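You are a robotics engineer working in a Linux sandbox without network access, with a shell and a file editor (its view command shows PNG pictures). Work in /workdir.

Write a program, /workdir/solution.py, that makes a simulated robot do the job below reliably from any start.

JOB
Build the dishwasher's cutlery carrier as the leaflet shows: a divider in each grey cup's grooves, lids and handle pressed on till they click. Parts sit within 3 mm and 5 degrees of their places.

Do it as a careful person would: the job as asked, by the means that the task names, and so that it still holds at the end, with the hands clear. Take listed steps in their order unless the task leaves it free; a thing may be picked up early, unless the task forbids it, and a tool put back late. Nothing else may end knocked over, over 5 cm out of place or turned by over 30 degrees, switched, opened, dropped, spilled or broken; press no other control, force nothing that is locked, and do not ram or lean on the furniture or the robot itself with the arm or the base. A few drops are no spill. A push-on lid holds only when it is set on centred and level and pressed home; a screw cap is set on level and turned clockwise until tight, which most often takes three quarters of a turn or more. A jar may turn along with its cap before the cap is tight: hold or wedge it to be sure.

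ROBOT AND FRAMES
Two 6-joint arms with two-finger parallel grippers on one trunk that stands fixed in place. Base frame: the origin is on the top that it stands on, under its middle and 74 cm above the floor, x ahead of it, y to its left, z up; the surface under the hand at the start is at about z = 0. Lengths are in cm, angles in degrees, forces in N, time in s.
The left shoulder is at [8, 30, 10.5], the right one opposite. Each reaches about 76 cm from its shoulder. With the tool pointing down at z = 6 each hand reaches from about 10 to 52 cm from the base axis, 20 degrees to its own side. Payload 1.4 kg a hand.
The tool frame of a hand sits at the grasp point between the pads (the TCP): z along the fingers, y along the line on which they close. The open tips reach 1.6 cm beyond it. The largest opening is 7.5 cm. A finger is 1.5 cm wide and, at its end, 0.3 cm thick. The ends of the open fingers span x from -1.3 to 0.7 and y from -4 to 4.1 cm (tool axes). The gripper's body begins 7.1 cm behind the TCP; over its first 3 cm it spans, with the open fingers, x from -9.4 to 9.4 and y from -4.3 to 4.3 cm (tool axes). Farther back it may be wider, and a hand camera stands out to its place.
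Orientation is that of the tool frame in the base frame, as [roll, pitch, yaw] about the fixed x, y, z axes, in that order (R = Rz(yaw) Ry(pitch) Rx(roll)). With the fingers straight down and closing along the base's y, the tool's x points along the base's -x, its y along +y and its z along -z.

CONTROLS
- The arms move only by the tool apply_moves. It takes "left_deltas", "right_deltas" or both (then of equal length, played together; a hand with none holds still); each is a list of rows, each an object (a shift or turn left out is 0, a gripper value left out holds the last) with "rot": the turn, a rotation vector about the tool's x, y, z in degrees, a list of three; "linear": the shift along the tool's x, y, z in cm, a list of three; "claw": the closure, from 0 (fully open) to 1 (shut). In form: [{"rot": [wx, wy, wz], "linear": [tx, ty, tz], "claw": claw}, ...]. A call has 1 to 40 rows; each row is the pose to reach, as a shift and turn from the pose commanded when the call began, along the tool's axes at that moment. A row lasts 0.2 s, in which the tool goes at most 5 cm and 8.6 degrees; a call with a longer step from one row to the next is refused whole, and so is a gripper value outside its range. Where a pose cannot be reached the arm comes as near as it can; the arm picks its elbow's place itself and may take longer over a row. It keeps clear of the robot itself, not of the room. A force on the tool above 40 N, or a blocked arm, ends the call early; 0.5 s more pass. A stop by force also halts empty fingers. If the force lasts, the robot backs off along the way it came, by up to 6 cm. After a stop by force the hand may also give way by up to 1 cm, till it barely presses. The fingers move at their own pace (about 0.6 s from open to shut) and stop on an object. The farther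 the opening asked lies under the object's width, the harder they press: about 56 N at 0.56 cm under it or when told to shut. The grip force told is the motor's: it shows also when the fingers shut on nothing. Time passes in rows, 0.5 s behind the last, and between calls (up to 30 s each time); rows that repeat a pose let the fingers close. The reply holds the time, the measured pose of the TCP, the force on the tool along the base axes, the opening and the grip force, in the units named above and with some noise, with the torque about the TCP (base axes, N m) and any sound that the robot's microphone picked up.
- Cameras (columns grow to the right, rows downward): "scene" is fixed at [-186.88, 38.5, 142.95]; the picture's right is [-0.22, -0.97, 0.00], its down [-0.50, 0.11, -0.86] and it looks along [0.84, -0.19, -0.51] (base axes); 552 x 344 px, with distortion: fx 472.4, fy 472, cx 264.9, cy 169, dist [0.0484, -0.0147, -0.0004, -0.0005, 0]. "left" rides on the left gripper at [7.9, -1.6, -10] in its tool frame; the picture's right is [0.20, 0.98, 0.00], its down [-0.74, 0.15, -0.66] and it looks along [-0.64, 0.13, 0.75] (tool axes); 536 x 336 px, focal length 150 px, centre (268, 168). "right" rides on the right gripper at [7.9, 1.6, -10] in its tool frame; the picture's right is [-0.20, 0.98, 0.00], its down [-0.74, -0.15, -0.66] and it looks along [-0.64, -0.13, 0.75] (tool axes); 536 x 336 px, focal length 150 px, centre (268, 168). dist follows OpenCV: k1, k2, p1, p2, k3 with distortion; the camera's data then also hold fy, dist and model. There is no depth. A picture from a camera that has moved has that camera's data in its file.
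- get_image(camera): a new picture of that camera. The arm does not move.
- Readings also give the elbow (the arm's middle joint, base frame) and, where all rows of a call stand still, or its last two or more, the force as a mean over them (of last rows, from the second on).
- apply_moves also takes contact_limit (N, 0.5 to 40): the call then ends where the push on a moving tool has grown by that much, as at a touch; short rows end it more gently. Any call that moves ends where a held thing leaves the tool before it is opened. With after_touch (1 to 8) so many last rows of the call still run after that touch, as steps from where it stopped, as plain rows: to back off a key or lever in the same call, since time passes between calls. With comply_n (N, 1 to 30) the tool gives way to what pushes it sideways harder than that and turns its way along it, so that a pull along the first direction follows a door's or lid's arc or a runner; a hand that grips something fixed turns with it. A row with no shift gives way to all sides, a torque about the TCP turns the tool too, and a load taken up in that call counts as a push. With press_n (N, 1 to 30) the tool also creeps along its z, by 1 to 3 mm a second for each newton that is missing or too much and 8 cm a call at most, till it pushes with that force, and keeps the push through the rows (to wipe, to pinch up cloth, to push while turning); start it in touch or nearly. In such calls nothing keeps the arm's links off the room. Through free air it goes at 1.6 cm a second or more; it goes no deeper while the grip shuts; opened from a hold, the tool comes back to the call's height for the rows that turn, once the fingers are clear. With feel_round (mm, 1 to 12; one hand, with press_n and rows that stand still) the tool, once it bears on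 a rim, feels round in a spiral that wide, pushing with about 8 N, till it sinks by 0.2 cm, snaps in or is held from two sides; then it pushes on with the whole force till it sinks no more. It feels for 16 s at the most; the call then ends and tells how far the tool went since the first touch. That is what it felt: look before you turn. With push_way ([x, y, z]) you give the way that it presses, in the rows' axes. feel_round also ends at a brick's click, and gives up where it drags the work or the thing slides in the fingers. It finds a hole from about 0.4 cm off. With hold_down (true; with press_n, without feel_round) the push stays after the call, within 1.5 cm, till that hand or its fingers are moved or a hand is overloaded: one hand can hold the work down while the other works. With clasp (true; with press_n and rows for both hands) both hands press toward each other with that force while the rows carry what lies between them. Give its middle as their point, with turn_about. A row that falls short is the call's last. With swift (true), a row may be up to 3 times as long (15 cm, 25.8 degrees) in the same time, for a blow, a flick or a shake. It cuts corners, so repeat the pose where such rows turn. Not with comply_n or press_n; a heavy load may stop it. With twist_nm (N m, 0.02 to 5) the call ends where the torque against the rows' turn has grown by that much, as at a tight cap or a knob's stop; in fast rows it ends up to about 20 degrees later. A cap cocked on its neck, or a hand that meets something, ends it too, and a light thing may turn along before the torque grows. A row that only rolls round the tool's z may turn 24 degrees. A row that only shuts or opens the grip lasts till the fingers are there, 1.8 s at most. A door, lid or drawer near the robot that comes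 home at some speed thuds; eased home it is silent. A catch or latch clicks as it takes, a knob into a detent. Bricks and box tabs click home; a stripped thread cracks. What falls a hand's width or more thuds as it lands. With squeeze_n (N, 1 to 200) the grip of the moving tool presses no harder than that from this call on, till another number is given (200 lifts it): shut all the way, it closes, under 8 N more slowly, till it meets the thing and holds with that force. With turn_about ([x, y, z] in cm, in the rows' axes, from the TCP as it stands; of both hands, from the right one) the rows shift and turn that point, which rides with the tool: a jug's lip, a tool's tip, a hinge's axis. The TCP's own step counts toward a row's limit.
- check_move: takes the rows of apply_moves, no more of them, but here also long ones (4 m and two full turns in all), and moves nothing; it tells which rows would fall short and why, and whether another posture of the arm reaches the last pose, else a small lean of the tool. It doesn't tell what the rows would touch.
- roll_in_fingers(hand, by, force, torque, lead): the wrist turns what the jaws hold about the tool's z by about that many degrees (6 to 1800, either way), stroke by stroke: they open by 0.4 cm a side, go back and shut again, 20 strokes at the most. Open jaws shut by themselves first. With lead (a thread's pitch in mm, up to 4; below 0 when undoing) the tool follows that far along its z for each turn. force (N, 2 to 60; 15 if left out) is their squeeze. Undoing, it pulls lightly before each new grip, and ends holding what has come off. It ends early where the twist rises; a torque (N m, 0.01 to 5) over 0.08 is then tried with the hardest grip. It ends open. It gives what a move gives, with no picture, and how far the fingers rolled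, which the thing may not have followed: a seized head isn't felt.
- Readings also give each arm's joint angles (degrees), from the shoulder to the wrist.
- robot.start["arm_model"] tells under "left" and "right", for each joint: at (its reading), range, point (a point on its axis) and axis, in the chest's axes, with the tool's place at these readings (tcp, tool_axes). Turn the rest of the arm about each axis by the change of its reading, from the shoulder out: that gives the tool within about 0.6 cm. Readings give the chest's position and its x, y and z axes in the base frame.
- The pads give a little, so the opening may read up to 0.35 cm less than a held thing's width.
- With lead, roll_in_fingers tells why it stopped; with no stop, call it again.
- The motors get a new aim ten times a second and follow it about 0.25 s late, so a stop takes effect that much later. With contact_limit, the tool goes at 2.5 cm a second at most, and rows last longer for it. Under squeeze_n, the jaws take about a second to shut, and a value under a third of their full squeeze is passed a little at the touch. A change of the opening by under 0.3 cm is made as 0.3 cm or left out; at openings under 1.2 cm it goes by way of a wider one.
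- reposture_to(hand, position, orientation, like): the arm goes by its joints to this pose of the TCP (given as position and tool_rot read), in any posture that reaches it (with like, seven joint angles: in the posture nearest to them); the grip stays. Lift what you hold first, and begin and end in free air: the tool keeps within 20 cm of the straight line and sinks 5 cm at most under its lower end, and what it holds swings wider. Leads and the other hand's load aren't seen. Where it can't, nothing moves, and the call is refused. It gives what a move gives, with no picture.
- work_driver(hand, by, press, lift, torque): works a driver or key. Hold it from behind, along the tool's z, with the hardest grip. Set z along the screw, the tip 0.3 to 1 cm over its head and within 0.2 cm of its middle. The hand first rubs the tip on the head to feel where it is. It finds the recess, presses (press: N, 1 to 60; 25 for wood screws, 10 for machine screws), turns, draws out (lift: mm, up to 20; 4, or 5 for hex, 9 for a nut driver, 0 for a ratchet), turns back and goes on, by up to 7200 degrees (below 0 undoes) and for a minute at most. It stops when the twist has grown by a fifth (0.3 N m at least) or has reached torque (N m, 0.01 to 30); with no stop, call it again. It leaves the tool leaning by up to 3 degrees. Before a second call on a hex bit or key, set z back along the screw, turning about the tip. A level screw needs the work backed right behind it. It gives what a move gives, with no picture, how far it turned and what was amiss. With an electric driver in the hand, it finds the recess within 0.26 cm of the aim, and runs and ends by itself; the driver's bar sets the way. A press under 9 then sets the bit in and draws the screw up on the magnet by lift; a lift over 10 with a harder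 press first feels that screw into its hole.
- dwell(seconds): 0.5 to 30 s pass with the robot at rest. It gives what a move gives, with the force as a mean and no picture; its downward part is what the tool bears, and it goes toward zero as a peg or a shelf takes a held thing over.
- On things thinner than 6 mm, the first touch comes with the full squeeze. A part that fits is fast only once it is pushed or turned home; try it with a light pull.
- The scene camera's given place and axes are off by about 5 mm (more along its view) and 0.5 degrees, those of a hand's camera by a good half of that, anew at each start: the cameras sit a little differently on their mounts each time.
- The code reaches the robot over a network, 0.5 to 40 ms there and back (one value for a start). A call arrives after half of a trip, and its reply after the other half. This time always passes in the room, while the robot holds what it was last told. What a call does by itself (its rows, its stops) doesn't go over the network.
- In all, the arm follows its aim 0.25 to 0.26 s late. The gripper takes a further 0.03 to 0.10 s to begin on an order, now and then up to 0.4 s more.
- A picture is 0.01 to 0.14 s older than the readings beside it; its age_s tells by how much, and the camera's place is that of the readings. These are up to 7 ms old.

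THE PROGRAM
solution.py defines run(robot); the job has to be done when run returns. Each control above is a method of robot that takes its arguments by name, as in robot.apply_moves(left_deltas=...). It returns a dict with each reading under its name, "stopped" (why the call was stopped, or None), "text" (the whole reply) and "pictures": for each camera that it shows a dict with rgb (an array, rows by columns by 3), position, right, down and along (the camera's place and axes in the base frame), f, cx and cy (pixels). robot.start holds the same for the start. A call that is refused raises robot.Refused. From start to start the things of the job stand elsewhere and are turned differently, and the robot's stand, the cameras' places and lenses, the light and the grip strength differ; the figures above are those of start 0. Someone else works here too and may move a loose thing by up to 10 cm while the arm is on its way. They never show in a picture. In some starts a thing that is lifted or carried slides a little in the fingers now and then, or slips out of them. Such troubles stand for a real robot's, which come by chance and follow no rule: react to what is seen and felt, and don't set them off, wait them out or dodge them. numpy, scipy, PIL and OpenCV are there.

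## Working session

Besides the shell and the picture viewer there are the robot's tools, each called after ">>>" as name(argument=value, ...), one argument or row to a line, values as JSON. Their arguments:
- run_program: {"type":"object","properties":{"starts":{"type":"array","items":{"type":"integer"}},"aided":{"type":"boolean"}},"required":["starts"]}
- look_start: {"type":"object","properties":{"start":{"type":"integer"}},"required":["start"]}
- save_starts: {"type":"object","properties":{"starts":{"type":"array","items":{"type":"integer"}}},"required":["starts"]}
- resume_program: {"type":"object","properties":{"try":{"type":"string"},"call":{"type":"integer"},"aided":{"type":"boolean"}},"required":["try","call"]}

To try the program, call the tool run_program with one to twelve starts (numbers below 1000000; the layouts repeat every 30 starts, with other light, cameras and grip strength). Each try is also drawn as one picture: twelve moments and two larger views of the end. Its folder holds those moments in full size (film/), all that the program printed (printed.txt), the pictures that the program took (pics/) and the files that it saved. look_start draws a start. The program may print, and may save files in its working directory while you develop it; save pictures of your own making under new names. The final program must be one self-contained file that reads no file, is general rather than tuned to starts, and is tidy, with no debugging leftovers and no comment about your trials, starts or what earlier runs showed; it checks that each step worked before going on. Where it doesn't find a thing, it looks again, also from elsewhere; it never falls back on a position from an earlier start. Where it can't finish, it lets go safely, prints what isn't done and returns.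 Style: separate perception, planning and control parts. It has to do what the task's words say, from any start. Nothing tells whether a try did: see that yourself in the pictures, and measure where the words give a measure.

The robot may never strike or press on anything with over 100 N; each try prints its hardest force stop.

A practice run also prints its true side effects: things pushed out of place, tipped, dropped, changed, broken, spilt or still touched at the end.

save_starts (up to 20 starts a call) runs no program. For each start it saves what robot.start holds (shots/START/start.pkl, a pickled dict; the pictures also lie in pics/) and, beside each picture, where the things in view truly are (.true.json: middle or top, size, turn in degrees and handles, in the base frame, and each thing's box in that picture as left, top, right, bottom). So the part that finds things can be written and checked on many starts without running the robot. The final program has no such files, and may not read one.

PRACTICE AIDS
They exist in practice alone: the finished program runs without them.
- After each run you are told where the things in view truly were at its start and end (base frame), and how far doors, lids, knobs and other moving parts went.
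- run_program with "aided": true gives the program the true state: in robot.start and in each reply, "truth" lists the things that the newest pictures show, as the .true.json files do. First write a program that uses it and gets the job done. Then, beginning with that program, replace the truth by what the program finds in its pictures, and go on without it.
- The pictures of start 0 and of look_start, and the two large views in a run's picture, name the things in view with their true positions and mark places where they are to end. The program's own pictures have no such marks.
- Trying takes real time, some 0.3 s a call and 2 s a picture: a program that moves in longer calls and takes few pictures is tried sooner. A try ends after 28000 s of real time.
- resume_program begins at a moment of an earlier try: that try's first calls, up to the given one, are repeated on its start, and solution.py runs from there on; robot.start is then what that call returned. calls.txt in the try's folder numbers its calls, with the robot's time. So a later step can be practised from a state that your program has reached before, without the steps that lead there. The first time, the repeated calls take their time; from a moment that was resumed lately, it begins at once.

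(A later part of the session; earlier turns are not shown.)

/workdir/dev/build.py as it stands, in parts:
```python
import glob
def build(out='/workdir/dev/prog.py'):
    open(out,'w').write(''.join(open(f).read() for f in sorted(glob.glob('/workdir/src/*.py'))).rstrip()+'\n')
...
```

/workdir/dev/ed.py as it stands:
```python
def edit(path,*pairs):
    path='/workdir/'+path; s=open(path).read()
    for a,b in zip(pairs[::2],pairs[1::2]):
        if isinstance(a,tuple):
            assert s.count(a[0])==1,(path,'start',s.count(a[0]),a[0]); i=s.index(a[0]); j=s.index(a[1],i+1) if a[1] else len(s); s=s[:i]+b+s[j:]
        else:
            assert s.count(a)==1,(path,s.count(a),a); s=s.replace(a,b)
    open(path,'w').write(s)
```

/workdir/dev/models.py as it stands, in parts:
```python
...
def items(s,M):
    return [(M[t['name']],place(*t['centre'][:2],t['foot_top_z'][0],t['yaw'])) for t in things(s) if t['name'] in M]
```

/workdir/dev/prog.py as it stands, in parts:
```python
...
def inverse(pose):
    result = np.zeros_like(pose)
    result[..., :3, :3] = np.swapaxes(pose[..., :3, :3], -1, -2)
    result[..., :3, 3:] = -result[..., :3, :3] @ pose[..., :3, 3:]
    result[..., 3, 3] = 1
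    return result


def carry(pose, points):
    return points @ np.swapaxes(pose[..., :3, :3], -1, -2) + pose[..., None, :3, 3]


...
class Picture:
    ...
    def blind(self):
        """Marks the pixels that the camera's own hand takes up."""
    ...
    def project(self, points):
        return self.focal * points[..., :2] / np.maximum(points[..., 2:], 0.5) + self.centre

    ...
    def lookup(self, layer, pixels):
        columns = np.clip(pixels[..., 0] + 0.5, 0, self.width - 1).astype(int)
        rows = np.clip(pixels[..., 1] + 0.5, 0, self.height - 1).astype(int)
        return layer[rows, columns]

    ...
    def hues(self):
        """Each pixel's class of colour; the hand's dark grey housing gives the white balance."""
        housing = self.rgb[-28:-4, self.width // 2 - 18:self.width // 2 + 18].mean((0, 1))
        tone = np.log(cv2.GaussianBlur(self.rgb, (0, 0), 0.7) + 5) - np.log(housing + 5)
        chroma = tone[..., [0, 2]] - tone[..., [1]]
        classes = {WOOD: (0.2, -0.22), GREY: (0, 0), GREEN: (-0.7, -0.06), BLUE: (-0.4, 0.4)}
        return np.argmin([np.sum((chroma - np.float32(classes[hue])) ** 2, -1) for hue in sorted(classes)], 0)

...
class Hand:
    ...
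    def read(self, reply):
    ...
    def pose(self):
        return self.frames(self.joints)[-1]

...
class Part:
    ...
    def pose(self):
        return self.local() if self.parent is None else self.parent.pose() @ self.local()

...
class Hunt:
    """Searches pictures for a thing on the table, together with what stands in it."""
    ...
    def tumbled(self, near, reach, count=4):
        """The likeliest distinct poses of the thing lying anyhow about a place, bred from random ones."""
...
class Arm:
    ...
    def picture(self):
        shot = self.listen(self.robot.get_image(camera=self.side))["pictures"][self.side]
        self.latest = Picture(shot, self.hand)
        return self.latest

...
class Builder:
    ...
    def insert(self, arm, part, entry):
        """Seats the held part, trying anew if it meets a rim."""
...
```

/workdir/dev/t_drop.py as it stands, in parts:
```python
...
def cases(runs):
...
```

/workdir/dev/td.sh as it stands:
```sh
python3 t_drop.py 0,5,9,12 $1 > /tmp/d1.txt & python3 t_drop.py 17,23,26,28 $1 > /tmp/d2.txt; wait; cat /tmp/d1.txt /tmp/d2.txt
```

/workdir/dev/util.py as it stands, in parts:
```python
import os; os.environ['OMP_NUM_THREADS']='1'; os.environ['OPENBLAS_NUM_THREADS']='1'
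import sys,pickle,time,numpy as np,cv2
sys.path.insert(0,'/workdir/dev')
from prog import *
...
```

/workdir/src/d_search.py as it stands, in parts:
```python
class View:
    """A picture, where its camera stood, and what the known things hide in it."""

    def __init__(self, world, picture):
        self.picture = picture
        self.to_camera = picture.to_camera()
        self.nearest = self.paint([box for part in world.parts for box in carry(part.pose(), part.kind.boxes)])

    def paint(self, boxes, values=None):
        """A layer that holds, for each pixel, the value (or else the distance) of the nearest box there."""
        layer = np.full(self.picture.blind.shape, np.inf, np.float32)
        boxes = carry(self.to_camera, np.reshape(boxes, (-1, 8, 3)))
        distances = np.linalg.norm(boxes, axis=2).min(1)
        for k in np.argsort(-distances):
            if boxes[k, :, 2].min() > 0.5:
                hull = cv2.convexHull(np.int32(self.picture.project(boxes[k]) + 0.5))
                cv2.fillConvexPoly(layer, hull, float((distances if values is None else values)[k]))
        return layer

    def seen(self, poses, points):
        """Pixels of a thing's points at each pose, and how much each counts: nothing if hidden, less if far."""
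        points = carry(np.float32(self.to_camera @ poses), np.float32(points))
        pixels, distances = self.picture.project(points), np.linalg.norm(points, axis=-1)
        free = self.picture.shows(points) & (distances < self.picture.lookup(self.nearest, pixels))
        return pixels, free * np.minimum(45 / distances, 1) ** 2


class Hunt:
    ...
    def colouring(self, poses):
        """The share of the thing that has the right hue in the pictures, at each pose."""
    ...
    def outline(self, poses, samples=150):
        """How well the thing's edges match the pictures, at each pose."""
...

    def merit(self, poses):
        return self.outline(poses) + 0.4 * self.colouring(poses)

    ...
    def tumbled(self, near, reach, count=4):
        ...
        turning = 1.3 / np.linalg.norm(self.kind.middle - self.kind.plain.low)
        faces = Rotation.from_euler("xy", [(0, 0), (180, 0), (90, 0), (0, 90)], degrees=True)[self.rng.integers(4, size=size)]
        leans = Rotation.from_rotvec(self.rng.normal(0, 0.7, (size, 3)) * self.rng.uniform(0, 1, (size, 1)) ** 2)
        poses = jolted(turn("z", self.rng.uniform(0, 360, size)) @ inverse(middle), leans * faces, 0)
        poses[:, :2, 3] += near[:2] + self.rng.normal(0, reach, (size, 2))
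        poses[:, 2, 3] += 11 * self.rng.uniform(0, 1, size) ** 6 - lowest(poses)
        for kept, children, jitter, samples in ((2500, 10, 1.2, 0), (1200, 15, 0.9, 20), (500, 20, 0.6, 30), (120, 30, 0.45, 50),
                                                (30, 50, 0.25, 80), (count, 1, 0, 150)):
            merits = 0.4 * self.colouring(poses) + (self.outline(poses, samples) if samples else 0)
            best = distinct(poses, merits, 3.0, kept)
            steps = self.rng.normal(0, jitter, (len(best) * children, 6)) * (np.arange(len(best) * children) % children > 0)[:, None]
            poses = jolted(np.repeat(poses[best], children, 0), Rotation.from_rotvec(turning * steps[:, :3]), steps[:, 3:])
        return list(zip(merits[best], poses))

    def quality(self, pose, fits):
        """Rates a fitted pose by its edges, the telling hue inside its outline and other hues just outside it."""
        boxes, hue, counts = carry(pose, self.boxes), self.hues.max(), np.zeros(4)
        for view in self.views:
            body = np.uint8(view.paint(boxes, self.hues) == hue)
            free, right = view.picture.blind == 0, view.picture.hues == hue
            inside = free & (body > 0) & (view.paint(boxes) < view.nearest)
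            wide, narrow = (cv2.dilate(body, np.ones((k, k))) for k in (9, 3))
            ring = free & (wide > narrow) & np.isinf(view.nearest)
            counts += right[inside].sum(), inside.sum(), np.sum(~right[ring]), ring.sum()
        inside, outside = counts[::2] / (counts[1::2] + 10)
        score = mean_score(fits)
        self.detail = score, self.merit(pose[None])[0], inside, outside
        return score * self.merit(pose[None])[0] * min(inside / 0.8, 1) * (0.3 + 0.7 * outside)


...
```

```bash
cd /workdir/dev; cat > /tmp/e1.py <<'E'
import sys; sys.path.insert(0,'/workdir/dev')
from ed import edit
edit('src/d_search.py',
('''        self.nearest = self.paint(''','''    def seen(self'''),
'''        self.nearest = self.paint([box for part in world.parts for box in carry(part.pose(), part.kind.boxes)])[0]

    def paint(self, boxes):
        """For each pixel, the distance to the nearest box there and that box's number (or -1)."""
        distances = np.full(self.picture.blind.shape, np.inf, np.float32)
        numbers = np.full(distances.shape, -1)
        for number, box in enumerate(carry(self.to_camera, np.reshape(boxes, (-1, 8, 3)))):
            mask = np.zeros(distances.shape, np.uint8)
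            if box[:, 2].min() > 0.5:
                cv2.fillConvexPoly(mask, cv2.convexHull(np.int32(self.picture.project(box) + 0.5)), 1)
            rows, columns = np.nonzero(mask)
            rays = np.c_[(np.c_[columns, rows] - self.picture.centre) / self.picture.focal, np.ones(len(rows))]
            to_cube = np.linalg.inv(box[[4, 2, 1]] - box[0])
            runs = rays @ to_cube
            entries = ((box[0] @ to_cube + (runs < 0)) / runs).max(1) * np.linalg.norm(rays, axis=1)
            entries = np.minimum(entries, np.linalg.norm(box, axis=1).max())
            nearer = entries < distances[rows, columns]
            distances[rows[nearer], columns[nearer]], numbers[rows[nearer], columns[nearer]] = entries[nearer], number
        return distances, numbers

''',
'''            body = np.uint8(view.paint(boxes, self.hues) == hue)
''','''            distances, numbers = view.paint(boxes)
            body = np.uint8((numbers >= 0) & (self.hues[numbers] == hue))
''',
'(view.paint(boxes) < view.nearest)','(distances < view.nearest - MARGIN)',
'(distances < self.picture.lookup(self.nearest, pixels))','(distances < self.picture.lookup(self.nearest, pixels) - MARGIN)',
'class View:','import os\nMARGIN=float(os.environ.get("MARGIN",0.5))\nclass View:')
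E
cp ../src/d_search.py /tmp/d_before.py; python3 /tmp/e1.py; python3 build.py; MARGIN=0.5 bash td.sh | grep -E "divid|handle|MISS|1 grey"
```

```text
0 0 divide 5s e 21.7 83/88 0.00 0 false 0.42 MISS
0 1 grey c 7s e 0.3 0/0 0.53 [0.64 0.93 0.99 0.85] false 0.24 
0 3 divide 5s e 26.4 76/4 0.00 0 false 0.29 MISS
0 4 handle 7s e 1.5 90/90 0.44 [0.71 0.79 0.79 0.91] false 0.21 
5 0 divide 5s e 22.5 82/68 0.00 0 false 0.12 MISS
5 1 grey c 7s e 1.0 91/90 0.42 [0.71 0.89 0.99 0.69] false 0.13 
5 3 divide 5s e 1.0 88/91 0.63 [0.88 1.   0.94 0.77] false 0.41 
5 4 handle 7s e 1.3 1/7 0.28 [0.61 0.78 0.8  0.55] false 0.16 
9 0 divide 5s e 0.7 78/77 0.50 [0.81 1.   0.99 0.61] false 0.37 
9 1 grey c 7s e 0.3 0/0 0.72 [0.8  0.94 0.99 0.94] false 0.42 
9 4 handle 7s e 1.5 7/0 0.34 [0.62 0.68 0.82 0.95] false 0.25 
17 0 divide 5s e 3.7 88/77 0.00 0 false 0.54 MISS
17 1 grey c 7s e 0.7 0/0 0.71 [0.79 0.96 0.96 0.9 ] false 0.43 
17 4 handle 7s e 1.2 0/6 0.20 [0.56 0.68 0.52 0.93] false 0.14 
23 0 divide 5s e 35.1 0/90 0.00 0 false 0.44 MISS
23 1 grey c 7s e 0.4 91/90 0.38 [0.63 0.87 0.98 0.73] false 0.16 
23 3 divide 5s e 34.5 123/5 0.00 0 false 0.20 MISS
23 4 handle 7s e 0.5 92/92 0.29 [0.58 0.62 0.78 0.95] false 0.17 
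28 2 handle 7s e 0.6 83/83 0.49 [0.64 0.91 0.9  0.99] false 0.01 
```

```bash
cd /workdir/dev; cp ../src/d_search.py /tmp/d_exact.py; cat > t_bright.py <<'E'
from t_drop import *
for run,n,w,part,pics,T,known in cases(['016_start'+s for s in '0,5,9,12,17,23,26,28'.split(',')]):
    if n>1: continue
    row={}
    for p in pics:
        v=View(w,p); boxes=[(q.kind,b) for q in w.parts for b in carry(q.pose(),q.kind.boxes)]
        d,num=v.paint([b for _,b in boxes]); L=p.tone.mean(2); ref=np.median(L[(p.hues==WOOD)&(p.blind==0)])
        for k in (DIVIDER,GREY_CUP,FRAME,LEAFLET,HANDLE):
            m=np.isin(num,[i for i,(kk,_) in enumerate(boxes) if kk is k])&(p.blind==0)&(p.hues==GREY)
            if m.sum()>200: row.setdefault(k.name,[]).append(np.percentile(L[m],[50,85])-ref)
    print(run[9:],n,' '.join(f'{k[:6]} {np.round(np.ravel(np.transpose(v)),1).tolist()}' for k,v in row.items() if k!='handle'))
E
python3 t_bright.py | cut -c1-230
```

```text
0 0 divide [0.1, 0.2] grey c [-0.2, 0.1, 0.2, 0.4] frame [-0.4, -0.4, -0.3, -0.1, 0.0, 0.1] leafle [0.8, 0.8, 0.9, 0.9]
0 1 grey c [-0.1, 0.1, 0.1, 0.3, 0.3, 0.3] divide [0.6, 0.7] frame [-0.4, 0.0] leafle [1.0, 1.0]
5 0 grey c [0.1, 0.3, 0.3, 0.3, 0.5, 0.5] frame [-0.2, -0.4, -0.2, 0.2, 0.1, 0.1] divide [0.2, 0.5] leafle [0.9, 0.6, 1.0, 0.9]
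5 1 divide [0.3, 0.3, 0.5, 0.4] grey c [-0.1, 0.0, 0.4, 0.3, 0.2, 0.5] frame [-0.3, -0.5, -0.1, 0.1, -0.0, 0.2] leafle [0.7, 0.9, 0.9, 1.0]
9 0 grey c [-0.1, 0.1, 0.3, 0.1, 0.3, 0.4] frame [-0.3, -0.4, -0.1, 0.2, 0.1, 0.2] divide [0.4, 0.1, 0.5, 0.2] leafle [0.8, 0.6, 0.9, 0.9]
9 1 grey c [-0.0, 0.1, 0.2, 0.2, 0.4, 0.4] frame [-0.4, -0.4, -0.3, 0.2, 0.1, -0.1] divide [0.5, 0.6] leafle [0.7, 0.8, 0.9, 0.8]
12 0 grey c [-0.2, -0.1, 0.2, 0.3, 0.2, 0.3] frame [-0.3, -0.3, -0.1, 0.3, 0.0, 0.2] divide [0.5, 0.6] leafle [0.9, 0.7, 0.9, 0.8]
12 1 divide [0.1, 0.2, 0.4, 0.3, 0.3, 0.8] frame [-0.4, -0.4, -0.3, 0.0, -0.1, -0.0] leafle [0.6, 0.7, 0.7, 0.8] grey c [0.0, 0.3]
17 0 frame [-0.4, -0.4, -0.2, -0.1, 0.0, 0.1] divide [0.4, 0.6] grey c [0.2, 0.2, 0.4, 0.4] leafle [0.9, 0.9, 1.2, 1.1]
17 1 grey c [-0.1, 0.0, 0.2, 0.5, 0.2, 0.4] frame [-0.4, -0.7, -0.3, -0.0, -0.2, -0.0] divide [0.3, 0.6] leafle [0.7, 0.9, 0.8, 0.9]
23 0 grey c [0.1, 0.4, 0.3, 0.6] frame [-0.3, -0.3, -0.2, 0.0, 0.1, 0.1] divide [0.2, 0.4, 0.3, 0.8] leafle [0.8, 0.8, 0.8, 0.8]
23 1 grey c [-0.1, 0.0, 0.1, 0.0, 0.3, 0.5] divide [0.6, 0.7] frame [-0.2, 0.2] leafle [0.9, 1.0]
26 0 divide [0.3, 0.5, 0.4, 0.6] grey c [-0.1, 0.1, 0.1, 0.3, 0.6, 0.2] frame [-0.1, -0.2, -0.1, 0.1, 0.3, 0.2] leafle [0.7, 0.9, 0.7, 0.8, 1.0, 0.8]
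26 1 divide [-0.0, 0.3, 0.5, 0.1, 0.5, 0.7] frame [-0.6, -0.3, -0.3, -0.2, 0.2, -0.1] leafle [0.7, 0.7, 0.8, 0.7]
28 0 grey c [-0.1, 0.1, 0.1, 0.2, 0.4, 0.4] frame [-0.3, -0.5, 0.3, -0.2] divide [0.3, 0.4] leafle [0.8, 0.9]
28 1 divide [0.1, 0.4, 0.3, 0.4, 0.5, 0.7] frame [-0.3, -0.2, -0.1, 0.1, 0.2, 0.0] leafle [0.8, 0.8, 0.9, 0.8] grey c [-0.0, 0.2]
```

```bash
cd /workdir/dev; for m in 2 3.5; do echo == $m; MARGIN=$m bash td.sh | grep -E "divid|handle|MISS|5 1 grey|23 1"; done
```

```text
== 2
0 0 divide 5s e 0.3 88/88 0.77 [0.92 1.04 0.98 0.93] false 0.20 
0 3 divide 5s e 19.3 93/4 0.00 0 false 0.20 MISS
0 4 handle 7s e 0.5 90/90 0.53 [0.73 0.87 0.84 0.98] false 0.04 
5 0 divide 5s e 24.9 85/68 0.00 0 false 0.14 MISS
5 1 grey c 7s e 2.8 0/90 0.20 [0.47 0.65 0.95 0.53] false 0.12 
5 3 divide 5s e 1.0 89/91 0.68 [0.91 1.03 0.95 0.79] false 0.26 
5 4 handle 7s e 20.1 83/7 0.15 [0.43 0.68 0.61 0.74] false 0.14 
9 0 divide 5s e 0.7 78/77 0.49 [0.79 1.   0.99 0.62] false 0.14 
9 4 handle 7s e 1.9 3/0 0.29 [0.6  0.6  0.86 0.95] false 0.27 
17 0 divide 5s e 3.6 37/77 0.00 0 false 0.31 MISS
17 4 handle 7s e 5.2 122/6 0.16 [0.57 0.67 0.4  0.97] false 0.14 
23 0 divide 5s e 44.9 0/90 0.00 0 false 0.41 MISS
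23 1 grey c 7s e 0.4 91/90 0.40 [0.67 0.88 0.98 0.72] false 0.21 
23 3 divide 5s e 0.3 90/90 0.49 [0.74 0.96 0.99 0.72] false 0.22 
23 4 handle 7s e 0.5 92/92 0.28 [0.6  0.63 0.73 0.93] false 0.01 
28 2 handle 7s e 0.6 82/83 0.44 [0.61 0.86 0.91 0.99] false 0.21 
== 3.5
0 0 divide 5s e 0.3 88/88 0.78 [0.93 1.04 0.98 0.92] false 0.21 
0 3 divide 5s e 25.6 0/4 0.00 0 false 0.22 MISS
0 4 handle 7s e 0.2 90/90 0.60 [0.78 0.92 0.91 0.98] false 0.04 
5 0 divide 4s e 20.1 83/68 0.00 0 false 0.15 MISS
5 1 grey c 7s e 1.8 0/90 0.20 [0.47 0.65 0.95 0.53] false 0.12 
5 3 divide 5s e 0.6 68/68 0.38 [0.78 0.99 0.98 0.39] false 0.32 
5 4 handle 7s e 1.3 1/7 0.25 [0.58 0.75 0.8  0.55] false 0.13 
9 0 divide 5s e 0.9 78/77 0.50 [0.79 1.   0.99 0.62] false 0.10 
9 4 handle 7s e 0.9 6/0 0.31 [0.6  0.62 0.89 0.95] false 0.24 
17 0 divide 5s e 32.1 0/77 0.00 0 false 0.24 MISS
17 4 handle 7s e 0.6 6/6 0.25 [0.49 0.65 0.83 0.91] false 0.14 
23 0 divide 5s e 0.5 90/90 0.49 [0.76 0.95 1.   0.71] false 0.12 
23 1 grey c 7s e 0.4 91/90 0.40 [0.66 0.88 0.98 0.72] false 0.20 
23 3 divide 5s e 23.1 88/5 0.00 0 false 0.23 MISS
23 4 handle 7s e 0.6 85/92 0.22 [0.55 0.62 0.63 0.96] false 0.19 
28 2 handle 7s e 0.7 83/83 0.51 [0.66 0.92 0.91 0.99] false 0.00 
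```

```bash
cd /workdir/dev; cat > t_tumble.py <<'E'
from t_drop import *
res=[]
for run,n,w,part,pics,T,known in cases(['016_start'+s for s in sys.argv[1].split(',')]):
    T=[t for t in T if all(np.linalg.norm(k-t['centre'])>2.5 for k in known) and t['tilt']>20]
    if not T: continue
    t=T[0]; hunt=Hunt(w,pics,part); row=[]; t0=time.process_time()
    for k in range(4):
        near=np.array(t['centre'])+np.random.default_rng(k).normal(0,4,3)
        R=hunt.tumbled(near,6); hit=[i for i,(m,p) in enumerate(R) if np.linalg.norm(carry(p,part.kind.middle[None])[0]-t['centre'])<1.6 and abs(abs(p[2,2])-abs(np.cos(np.radians(t['tilt']))))<.25]
        row.append('%d:%.2f'%(hit[0],R[hit[0]][0]) if hit else '-(%.2f)'%R[0][0])
    print(run[9:],n,part.kind.name[:6],*row,'%.1fs'%((time.process_time()-t0)/4),flush=True)
E
cat > tt.sh <<'E'
python3 t_tumble.py 0,5,9,12 > /tmp/d1.txt & python3 t_tumble.py 17,23,26,28 > /tmp/d2.txt; wait; cat /tmp/d1.txt /tmp/d2.txt
E
MARGIN=1.5 bash tt.sh
```

```text
0 0 divide 0:1.01 0:0.96 0:1.00 0:1.01 3.4s
0 3 divide 0:0.98 0:0.99 0:0.95 0:0.94 3.2s
0 4 handle 0:0.92 0:0.91 0:0.89 3:0.65 4.8s
5 0 divide 0:0.95 -(0.88) 2:0.90 -(0.93) 3.3s
5 1 grey c -(0.79) -(0.78) -(0.81) -(0.75) 4.5s
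5 3 divide 3:0.92 0:0.93 0:0.90 -(1.00) 3.3s
9 0 divide 0:0.95 0:0.97 0:0.95 0:0.94 3.2s
12 1 slotte 0:0.87 0:0.86 0:0.87 0:0.85 3.9s
17 0 divide -(0.87) -(0.85) -(0.85) -(0.83) 3.4s
23 0 divide 1:0.83 0:0.92 -(0.86) 0:0.89 3.2s
23 1 grey c 0:0.89 0:0.88 0:0.87 0:0.76 4.6s
23 3 divide 0:0.95 0:0.92 0:0.93 0:0.95 3.3s
23 4 handle 0:0.70 1:0.70 0:0.69 0:0.70 4.6s
28 2 handle 0:0.87 0:0.87 0:0.87 0:0.90 4.7s
```

```bash
cd /workdir/dev; cat > /tmp/e1.py <<'E'
import sys; sys.path.insert(0,'/workdir/dev')
from ed import edit
edit('src/d_search.py',
'''    def merit(self, poses):
''','''    def spill(self, poses, samples):
        """The share of the thing's silhouette beyond which its hue goes on, at each pose, though nothing known is there."""
        (points, _, outward), spilt, total = self.edges[:, :samples], 0, 1e-6
        for view in self.views:
            eyes = np.float32(inverse(view.to_camera @ poses)[:, None, :3, 3])
            pixels, weights = view.seen(poses, points + 0.9 * outward)
            weights = weights * (((eyes - points) * outward > 0.05).sum(2) == 1) * np.isinf(view.picture.lookup(view.nearest, pixels))
            spilt += np.sum(weights * (view.picture.lookup(view.picture.hues, pixels) == self.hues.max()), 1)
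            total += weights.sum(1)
        return spilt / total

    def merit(self, poses):
''',
'''            merits = 0.4 * self.colouring(poses) + (self.outline(poses, samples) if samples else 0)
''','''            merits = np.minimum(0.5 * self.colouring(poses), CAP) - SPILL * self.spill(poses, max(samples, 16)) + (self.outline(poses, samples) if samples else 0)
''','MARGIN=float','CAP=float(os.environ.get("CAP",0.4));SPILL=float(os.environ.get("SPILL",0.3));MARGIN=float')
E
python3 /tmp/e1.py; python3 build.py;  MARGIN=1.5 bash tt.sh
```

```text
0 0 divide 0:0.98 0:1.00 0:0.94 0:0.98 5.6s
0 3 divide 0:0.98 0:1.01 0:1.01 0:1.01 5.6s
0 4 handle 0:0.79 0:0.86 0:0.84 -(0.67) 6.9s
5 0 divide -(0.92) -(0.93) -(0.94) -(0.94) 5.4s
5 1 grey c -(0.74) -(0.78) 3:0.72 -(0.74) 6.7s
5 3 divide -(0.94) -(0.91) -(0.94) -(0.95) 5.6s
9 0 divide -(0.91) -(0.92) -(0.89) -(0.91) 5.4s
12 1 slotte 0:0.88 0:0.88 0:0.87 0:0.87 6.0s
17 0 divide -(0.83) -(0.83) -(0.81) -(0.84) 5.6s
23 0 divide 1:0.79 -(0.79) -(0.78) 0:0.78 5.6s
23 1 grey c 0:0.66 0:0.70 -(0.69) 1:0.64 6.9s
23 3 divide 0:0.91 0:0.90 0:0.89 0:0.90 5.6s
23 4 handle -(0.69) 2:0.67 -(0.71) 2:0.66 6.9s
28 2 handle 0:0.87 0:0.85 0:0.91 0:0.89 6.8s
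```

```bash
cd /workdir/dev; cp ../src/d_search.py /tmp/d_spill.py; cp /tmp/d_before.py ../src/d_search.py; python3 build.py; bash tt.sh; python3 /tmp/e1.py 2>/dev/null; cat > /tmp/e2.py <<'E'
import sys; sys.path.insert(0,'/workdir/dev')
from ed import edit
s=open('/tmp/d_spill.py').read(); sp=s[s.index('    def spill'):s.index('    def merit')]
edit('src/d_search.py','    def merit(self, poses):\n',sp+'    def merit(self, poses):\n',
'''            merits = 0.4 * self.colouring(poses) + (self.outline(poses, samples) if samples else 0)
''','''            merits = np.minimum(0.5 * self.colouring(poses), CAP) - SPILL * self.spill(poses, max(samples, 16)) + (self.outline(poses, samples) if samples else 0)
''','class View:','import os\nCAP=float(os.environ.get("CAP",0.4));SPILL=float(os.environ.get("SPILL",0.3))\nclass View:')
E
python3 /tmp/e2.py; python3 build.py; echo; bash tt.sh
```

```text
0 0 divide 0:0.98 0:0.99 0:1.01 0:1.01 3.2s
0 3 divide 0:0.99 0:1.02 0:1.00 0:0.95 3.3s
0 4 handle 0:0.88 0:0.91 0:0.87 0:0.88 4.7s
5 0 divide -(0.88) -(0.86) 0:0.88 0:0.88 3.3s
5 1 grey c 1:0.75 0:0.81 0:0.83 0:0.89 4.6s
5 3 divide 0:0.92 3:0.85 0:0.88 3:0.90 3.4s
9 0 divide 0:0.96 0:0.97 0:0.93 0:0.96 3.3s
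12 1 slotte 0:0.85 0:0.84 0:0.87 0:0.84 3.9s
17 0 divide -(0.85) -(0.88) -(0.85) -(0.82) 3.2s
23 0 divide -(0.84) 0:0.92 -(0.81) 0:0.88 3.2s
23 1 grey c 0:0.89 0:0.84 0:0.86 0:0.74 4.6s
23 3 divide 0:0.95 0:0.94 0:0.96 -(0.91) 3.4s
23 4 handle 0:0.74 1:0.73 0:0.73 0:0.73 4.8s
28 2 handle 0:0.89 0:0.88 0:0.90 0:0.84 4.8s

0 0 divide 0:1.00 0:1.00 0:0.99 0:1.00 5.5s
0 3 divide 0:0.97 0:0.97 0:1.00 0:0.99 5.6s
0 4 handle 0:0.85 0:0.86 0:0.85 0:0.79 7.1s
5 0 divide -(0.90) -(0.90) 0:0.87 -(0.90) 5.4s
5 1 grey c -(0.66) 0:0.74 0:0.70 0:0.68 6.8s
5 3 divide 2:0.82 -(0.87) -(0.81) 2:0.87 5.1s
9 0 divide -(0.88) -(0.95) -(0.87) -(0.90) 5.2s
12 1 slotte 1:0.80 0:0.87 0:0.88 0:0.86 5.6s
17 0 divide -(0.83) -(0.82) -(0.84) -(0.83) 5.6s
23 0 divide 1:0.78 3:0.79 0:0.86 0:0.78 5.7s
23 1 grey c -(0.70) -(0.71) 0:0.70 0:0.63 6.9s
23 3 divide 0:0.90 0:0.90 0:0.89 0:0.89 5.5s
23 4 handle 0:0.68 -(0.73) -(0.70) 1:0.67 6.8s
28 2 handle 0:0.89 0:0.87 0:0.90 0:0.92 6.5s
```

```bash
cd /workdir/dev; cp /tmp/d_before.py ../src/d_search.py; python3 build.py; cd ../runs; grep -n "SLIP handle" 01[3-6]*/trace.txt | cut -c1-120; echo; grep -n -B8 -A3 "DROP handle" 016_start9/trace.txt | cut -c1-220; for s in 0 5 17 23 28; do grep -B12 "DROP handle" 016_start$s/trace.txt | grep -A1 squeeze | cut -c1-170; done
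```

```text
013_start40/trace.txt:363:  SLIP handle0 [ 0.65 -0.03  0.2  -0.08 -0.43 -0.11]
013_start54/trace.txt:347:  SLIP handle0 [ 0.36  0.18  0.37  0.46 -0.77  0.48]
013_start54/trace.txt:374:  SLIP handle0 [-0.14  0.08  0.54  0.33  1.    0.66]
014_start32/trace.txt:361:  SLIP handle0 [ 1.06 -0.08 -0.11 -0.15 -0.44  0.46]
014_start33/trace.txt:400:  SLIP handle0 [-0.02 -0.31  0.01 -1.05  1.6  -0.39]
014_start37/trace.txt:230:  SLIP handle_stand0 [ 0.94  2.98 -0.01 -0.02  0.02  5.88]
014_start37/trace.txt:260:  SLIP handle_stand0 [-1.04 -2.6  -0.   -0.   -0.01 -5.55]
014_start37/trace.txt:514:  SLIP handle0 [ 0.11 -0.38  0.05  3.78 -0.07  1.87]
015_start35/trace.txt:335:  SLIP handle0 [ 1.8  -0.05 -2.4  -0.07 -6.05 -0.19]
015_start55/trace.txt:560:  SLIP handle0 [ 0.27 -0.44  0.11 -1.57  0.18 -0.11]

113-  pic44 #110 t=225.7 r jump 0.13 0.13  handle0:0.56/193/0.65 e=[-0.9  -0.1  -0.07] -1.2 tilt 0.1/0 others 0.83 0.62 0.78 0.76 0.83
114-   #111 t=227.2 r rows=4 {} [ 30.04 -47.56  20.47] F [ 0.6 -0.7  1.1] w 4.95 
115-  pic45 #112 t=227.2 r jump 0.06 0.19  handle0:0.61/209/0.66 e=[-0.89 -0.09 -0.07] -1.2 tilt 0.1/0 others 0.82 0.59 0.78 0.76 0.87
116-   #113 t=228.9 r rows=5 {} [ 29.98 -47.6   18.16] F [ 1.  -1.7  1.4] w 4.95 
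117-   #114 t=230.7 r rows=1 {'squeeze_n': 40} [ 30.03 -47.51  18.19] F [ 0.  -1.2  0.8] w 2.30 
118-[230.7 #114] width 2.30
119-   #115 t=232.7 r rows=5 {} [ 29.98 -47.39  21.01] F [-0.9  1.3 -2.2] w 2.26 
120-  pic46 #116 t=232.7 r jump 0.01 0.07  handle0:0.43/153/0.35 BAD e=[-1.02 -0.08  2.47] -0.9 tilt 0.7/0 others 0.64 0.66 0.78 0.74 0.83
121:DROP handle 9 19
122-   #117 t=236.4 r rows=13 {} [ 30.71 -17.13  23.9 ] F [ 0.6 -0.2  0.1] w 2.96 
123-   #118 t=237.9 r rows=1 {} [ 30.55 -17.07  23.93] F [0.7 0.9 0.8] w 0.00 
124-SETBACK the handle slipped out of the fingers
   #117 t=238.9 r rows=1 {'squeeze_n': 40} [ 30.91 -42.75  17.43] F [0.3 0.5 0.5] w 2.32 
[238.9 #117] width 2.32
   #116 t=238.9 r rows=1 {'squeeze_n': 40} [ 33.28 -45.01  18.33] F [0.4 1.3 0.2] w 2.32 
[238.9 #116] width 2.32
   #116 t=237.8 r rows=1 {'squeeze_n': 40} [ 35.07 -44.18  17.07] F [ 1.2 -0.7 -0.4] w 2.31 head pan, tilt: [-18.4, 56.0]
[237.8 #116] width 2.31
   #116 t=237.2 r rows=1 {'squeeze_n': 40} [ 35.44 -33.57  16.97] F [0.1 0.3 0.7] w 2.31 
[237.2 #116] width 2.31
   #71 t=158.1 r rows=1 {'squeeze_n': 40} [ 39.76 -53.88  17.79] F [ 1.1 -0.6  0.3] w 2.30 
[158.1 #71] width 2.30
```

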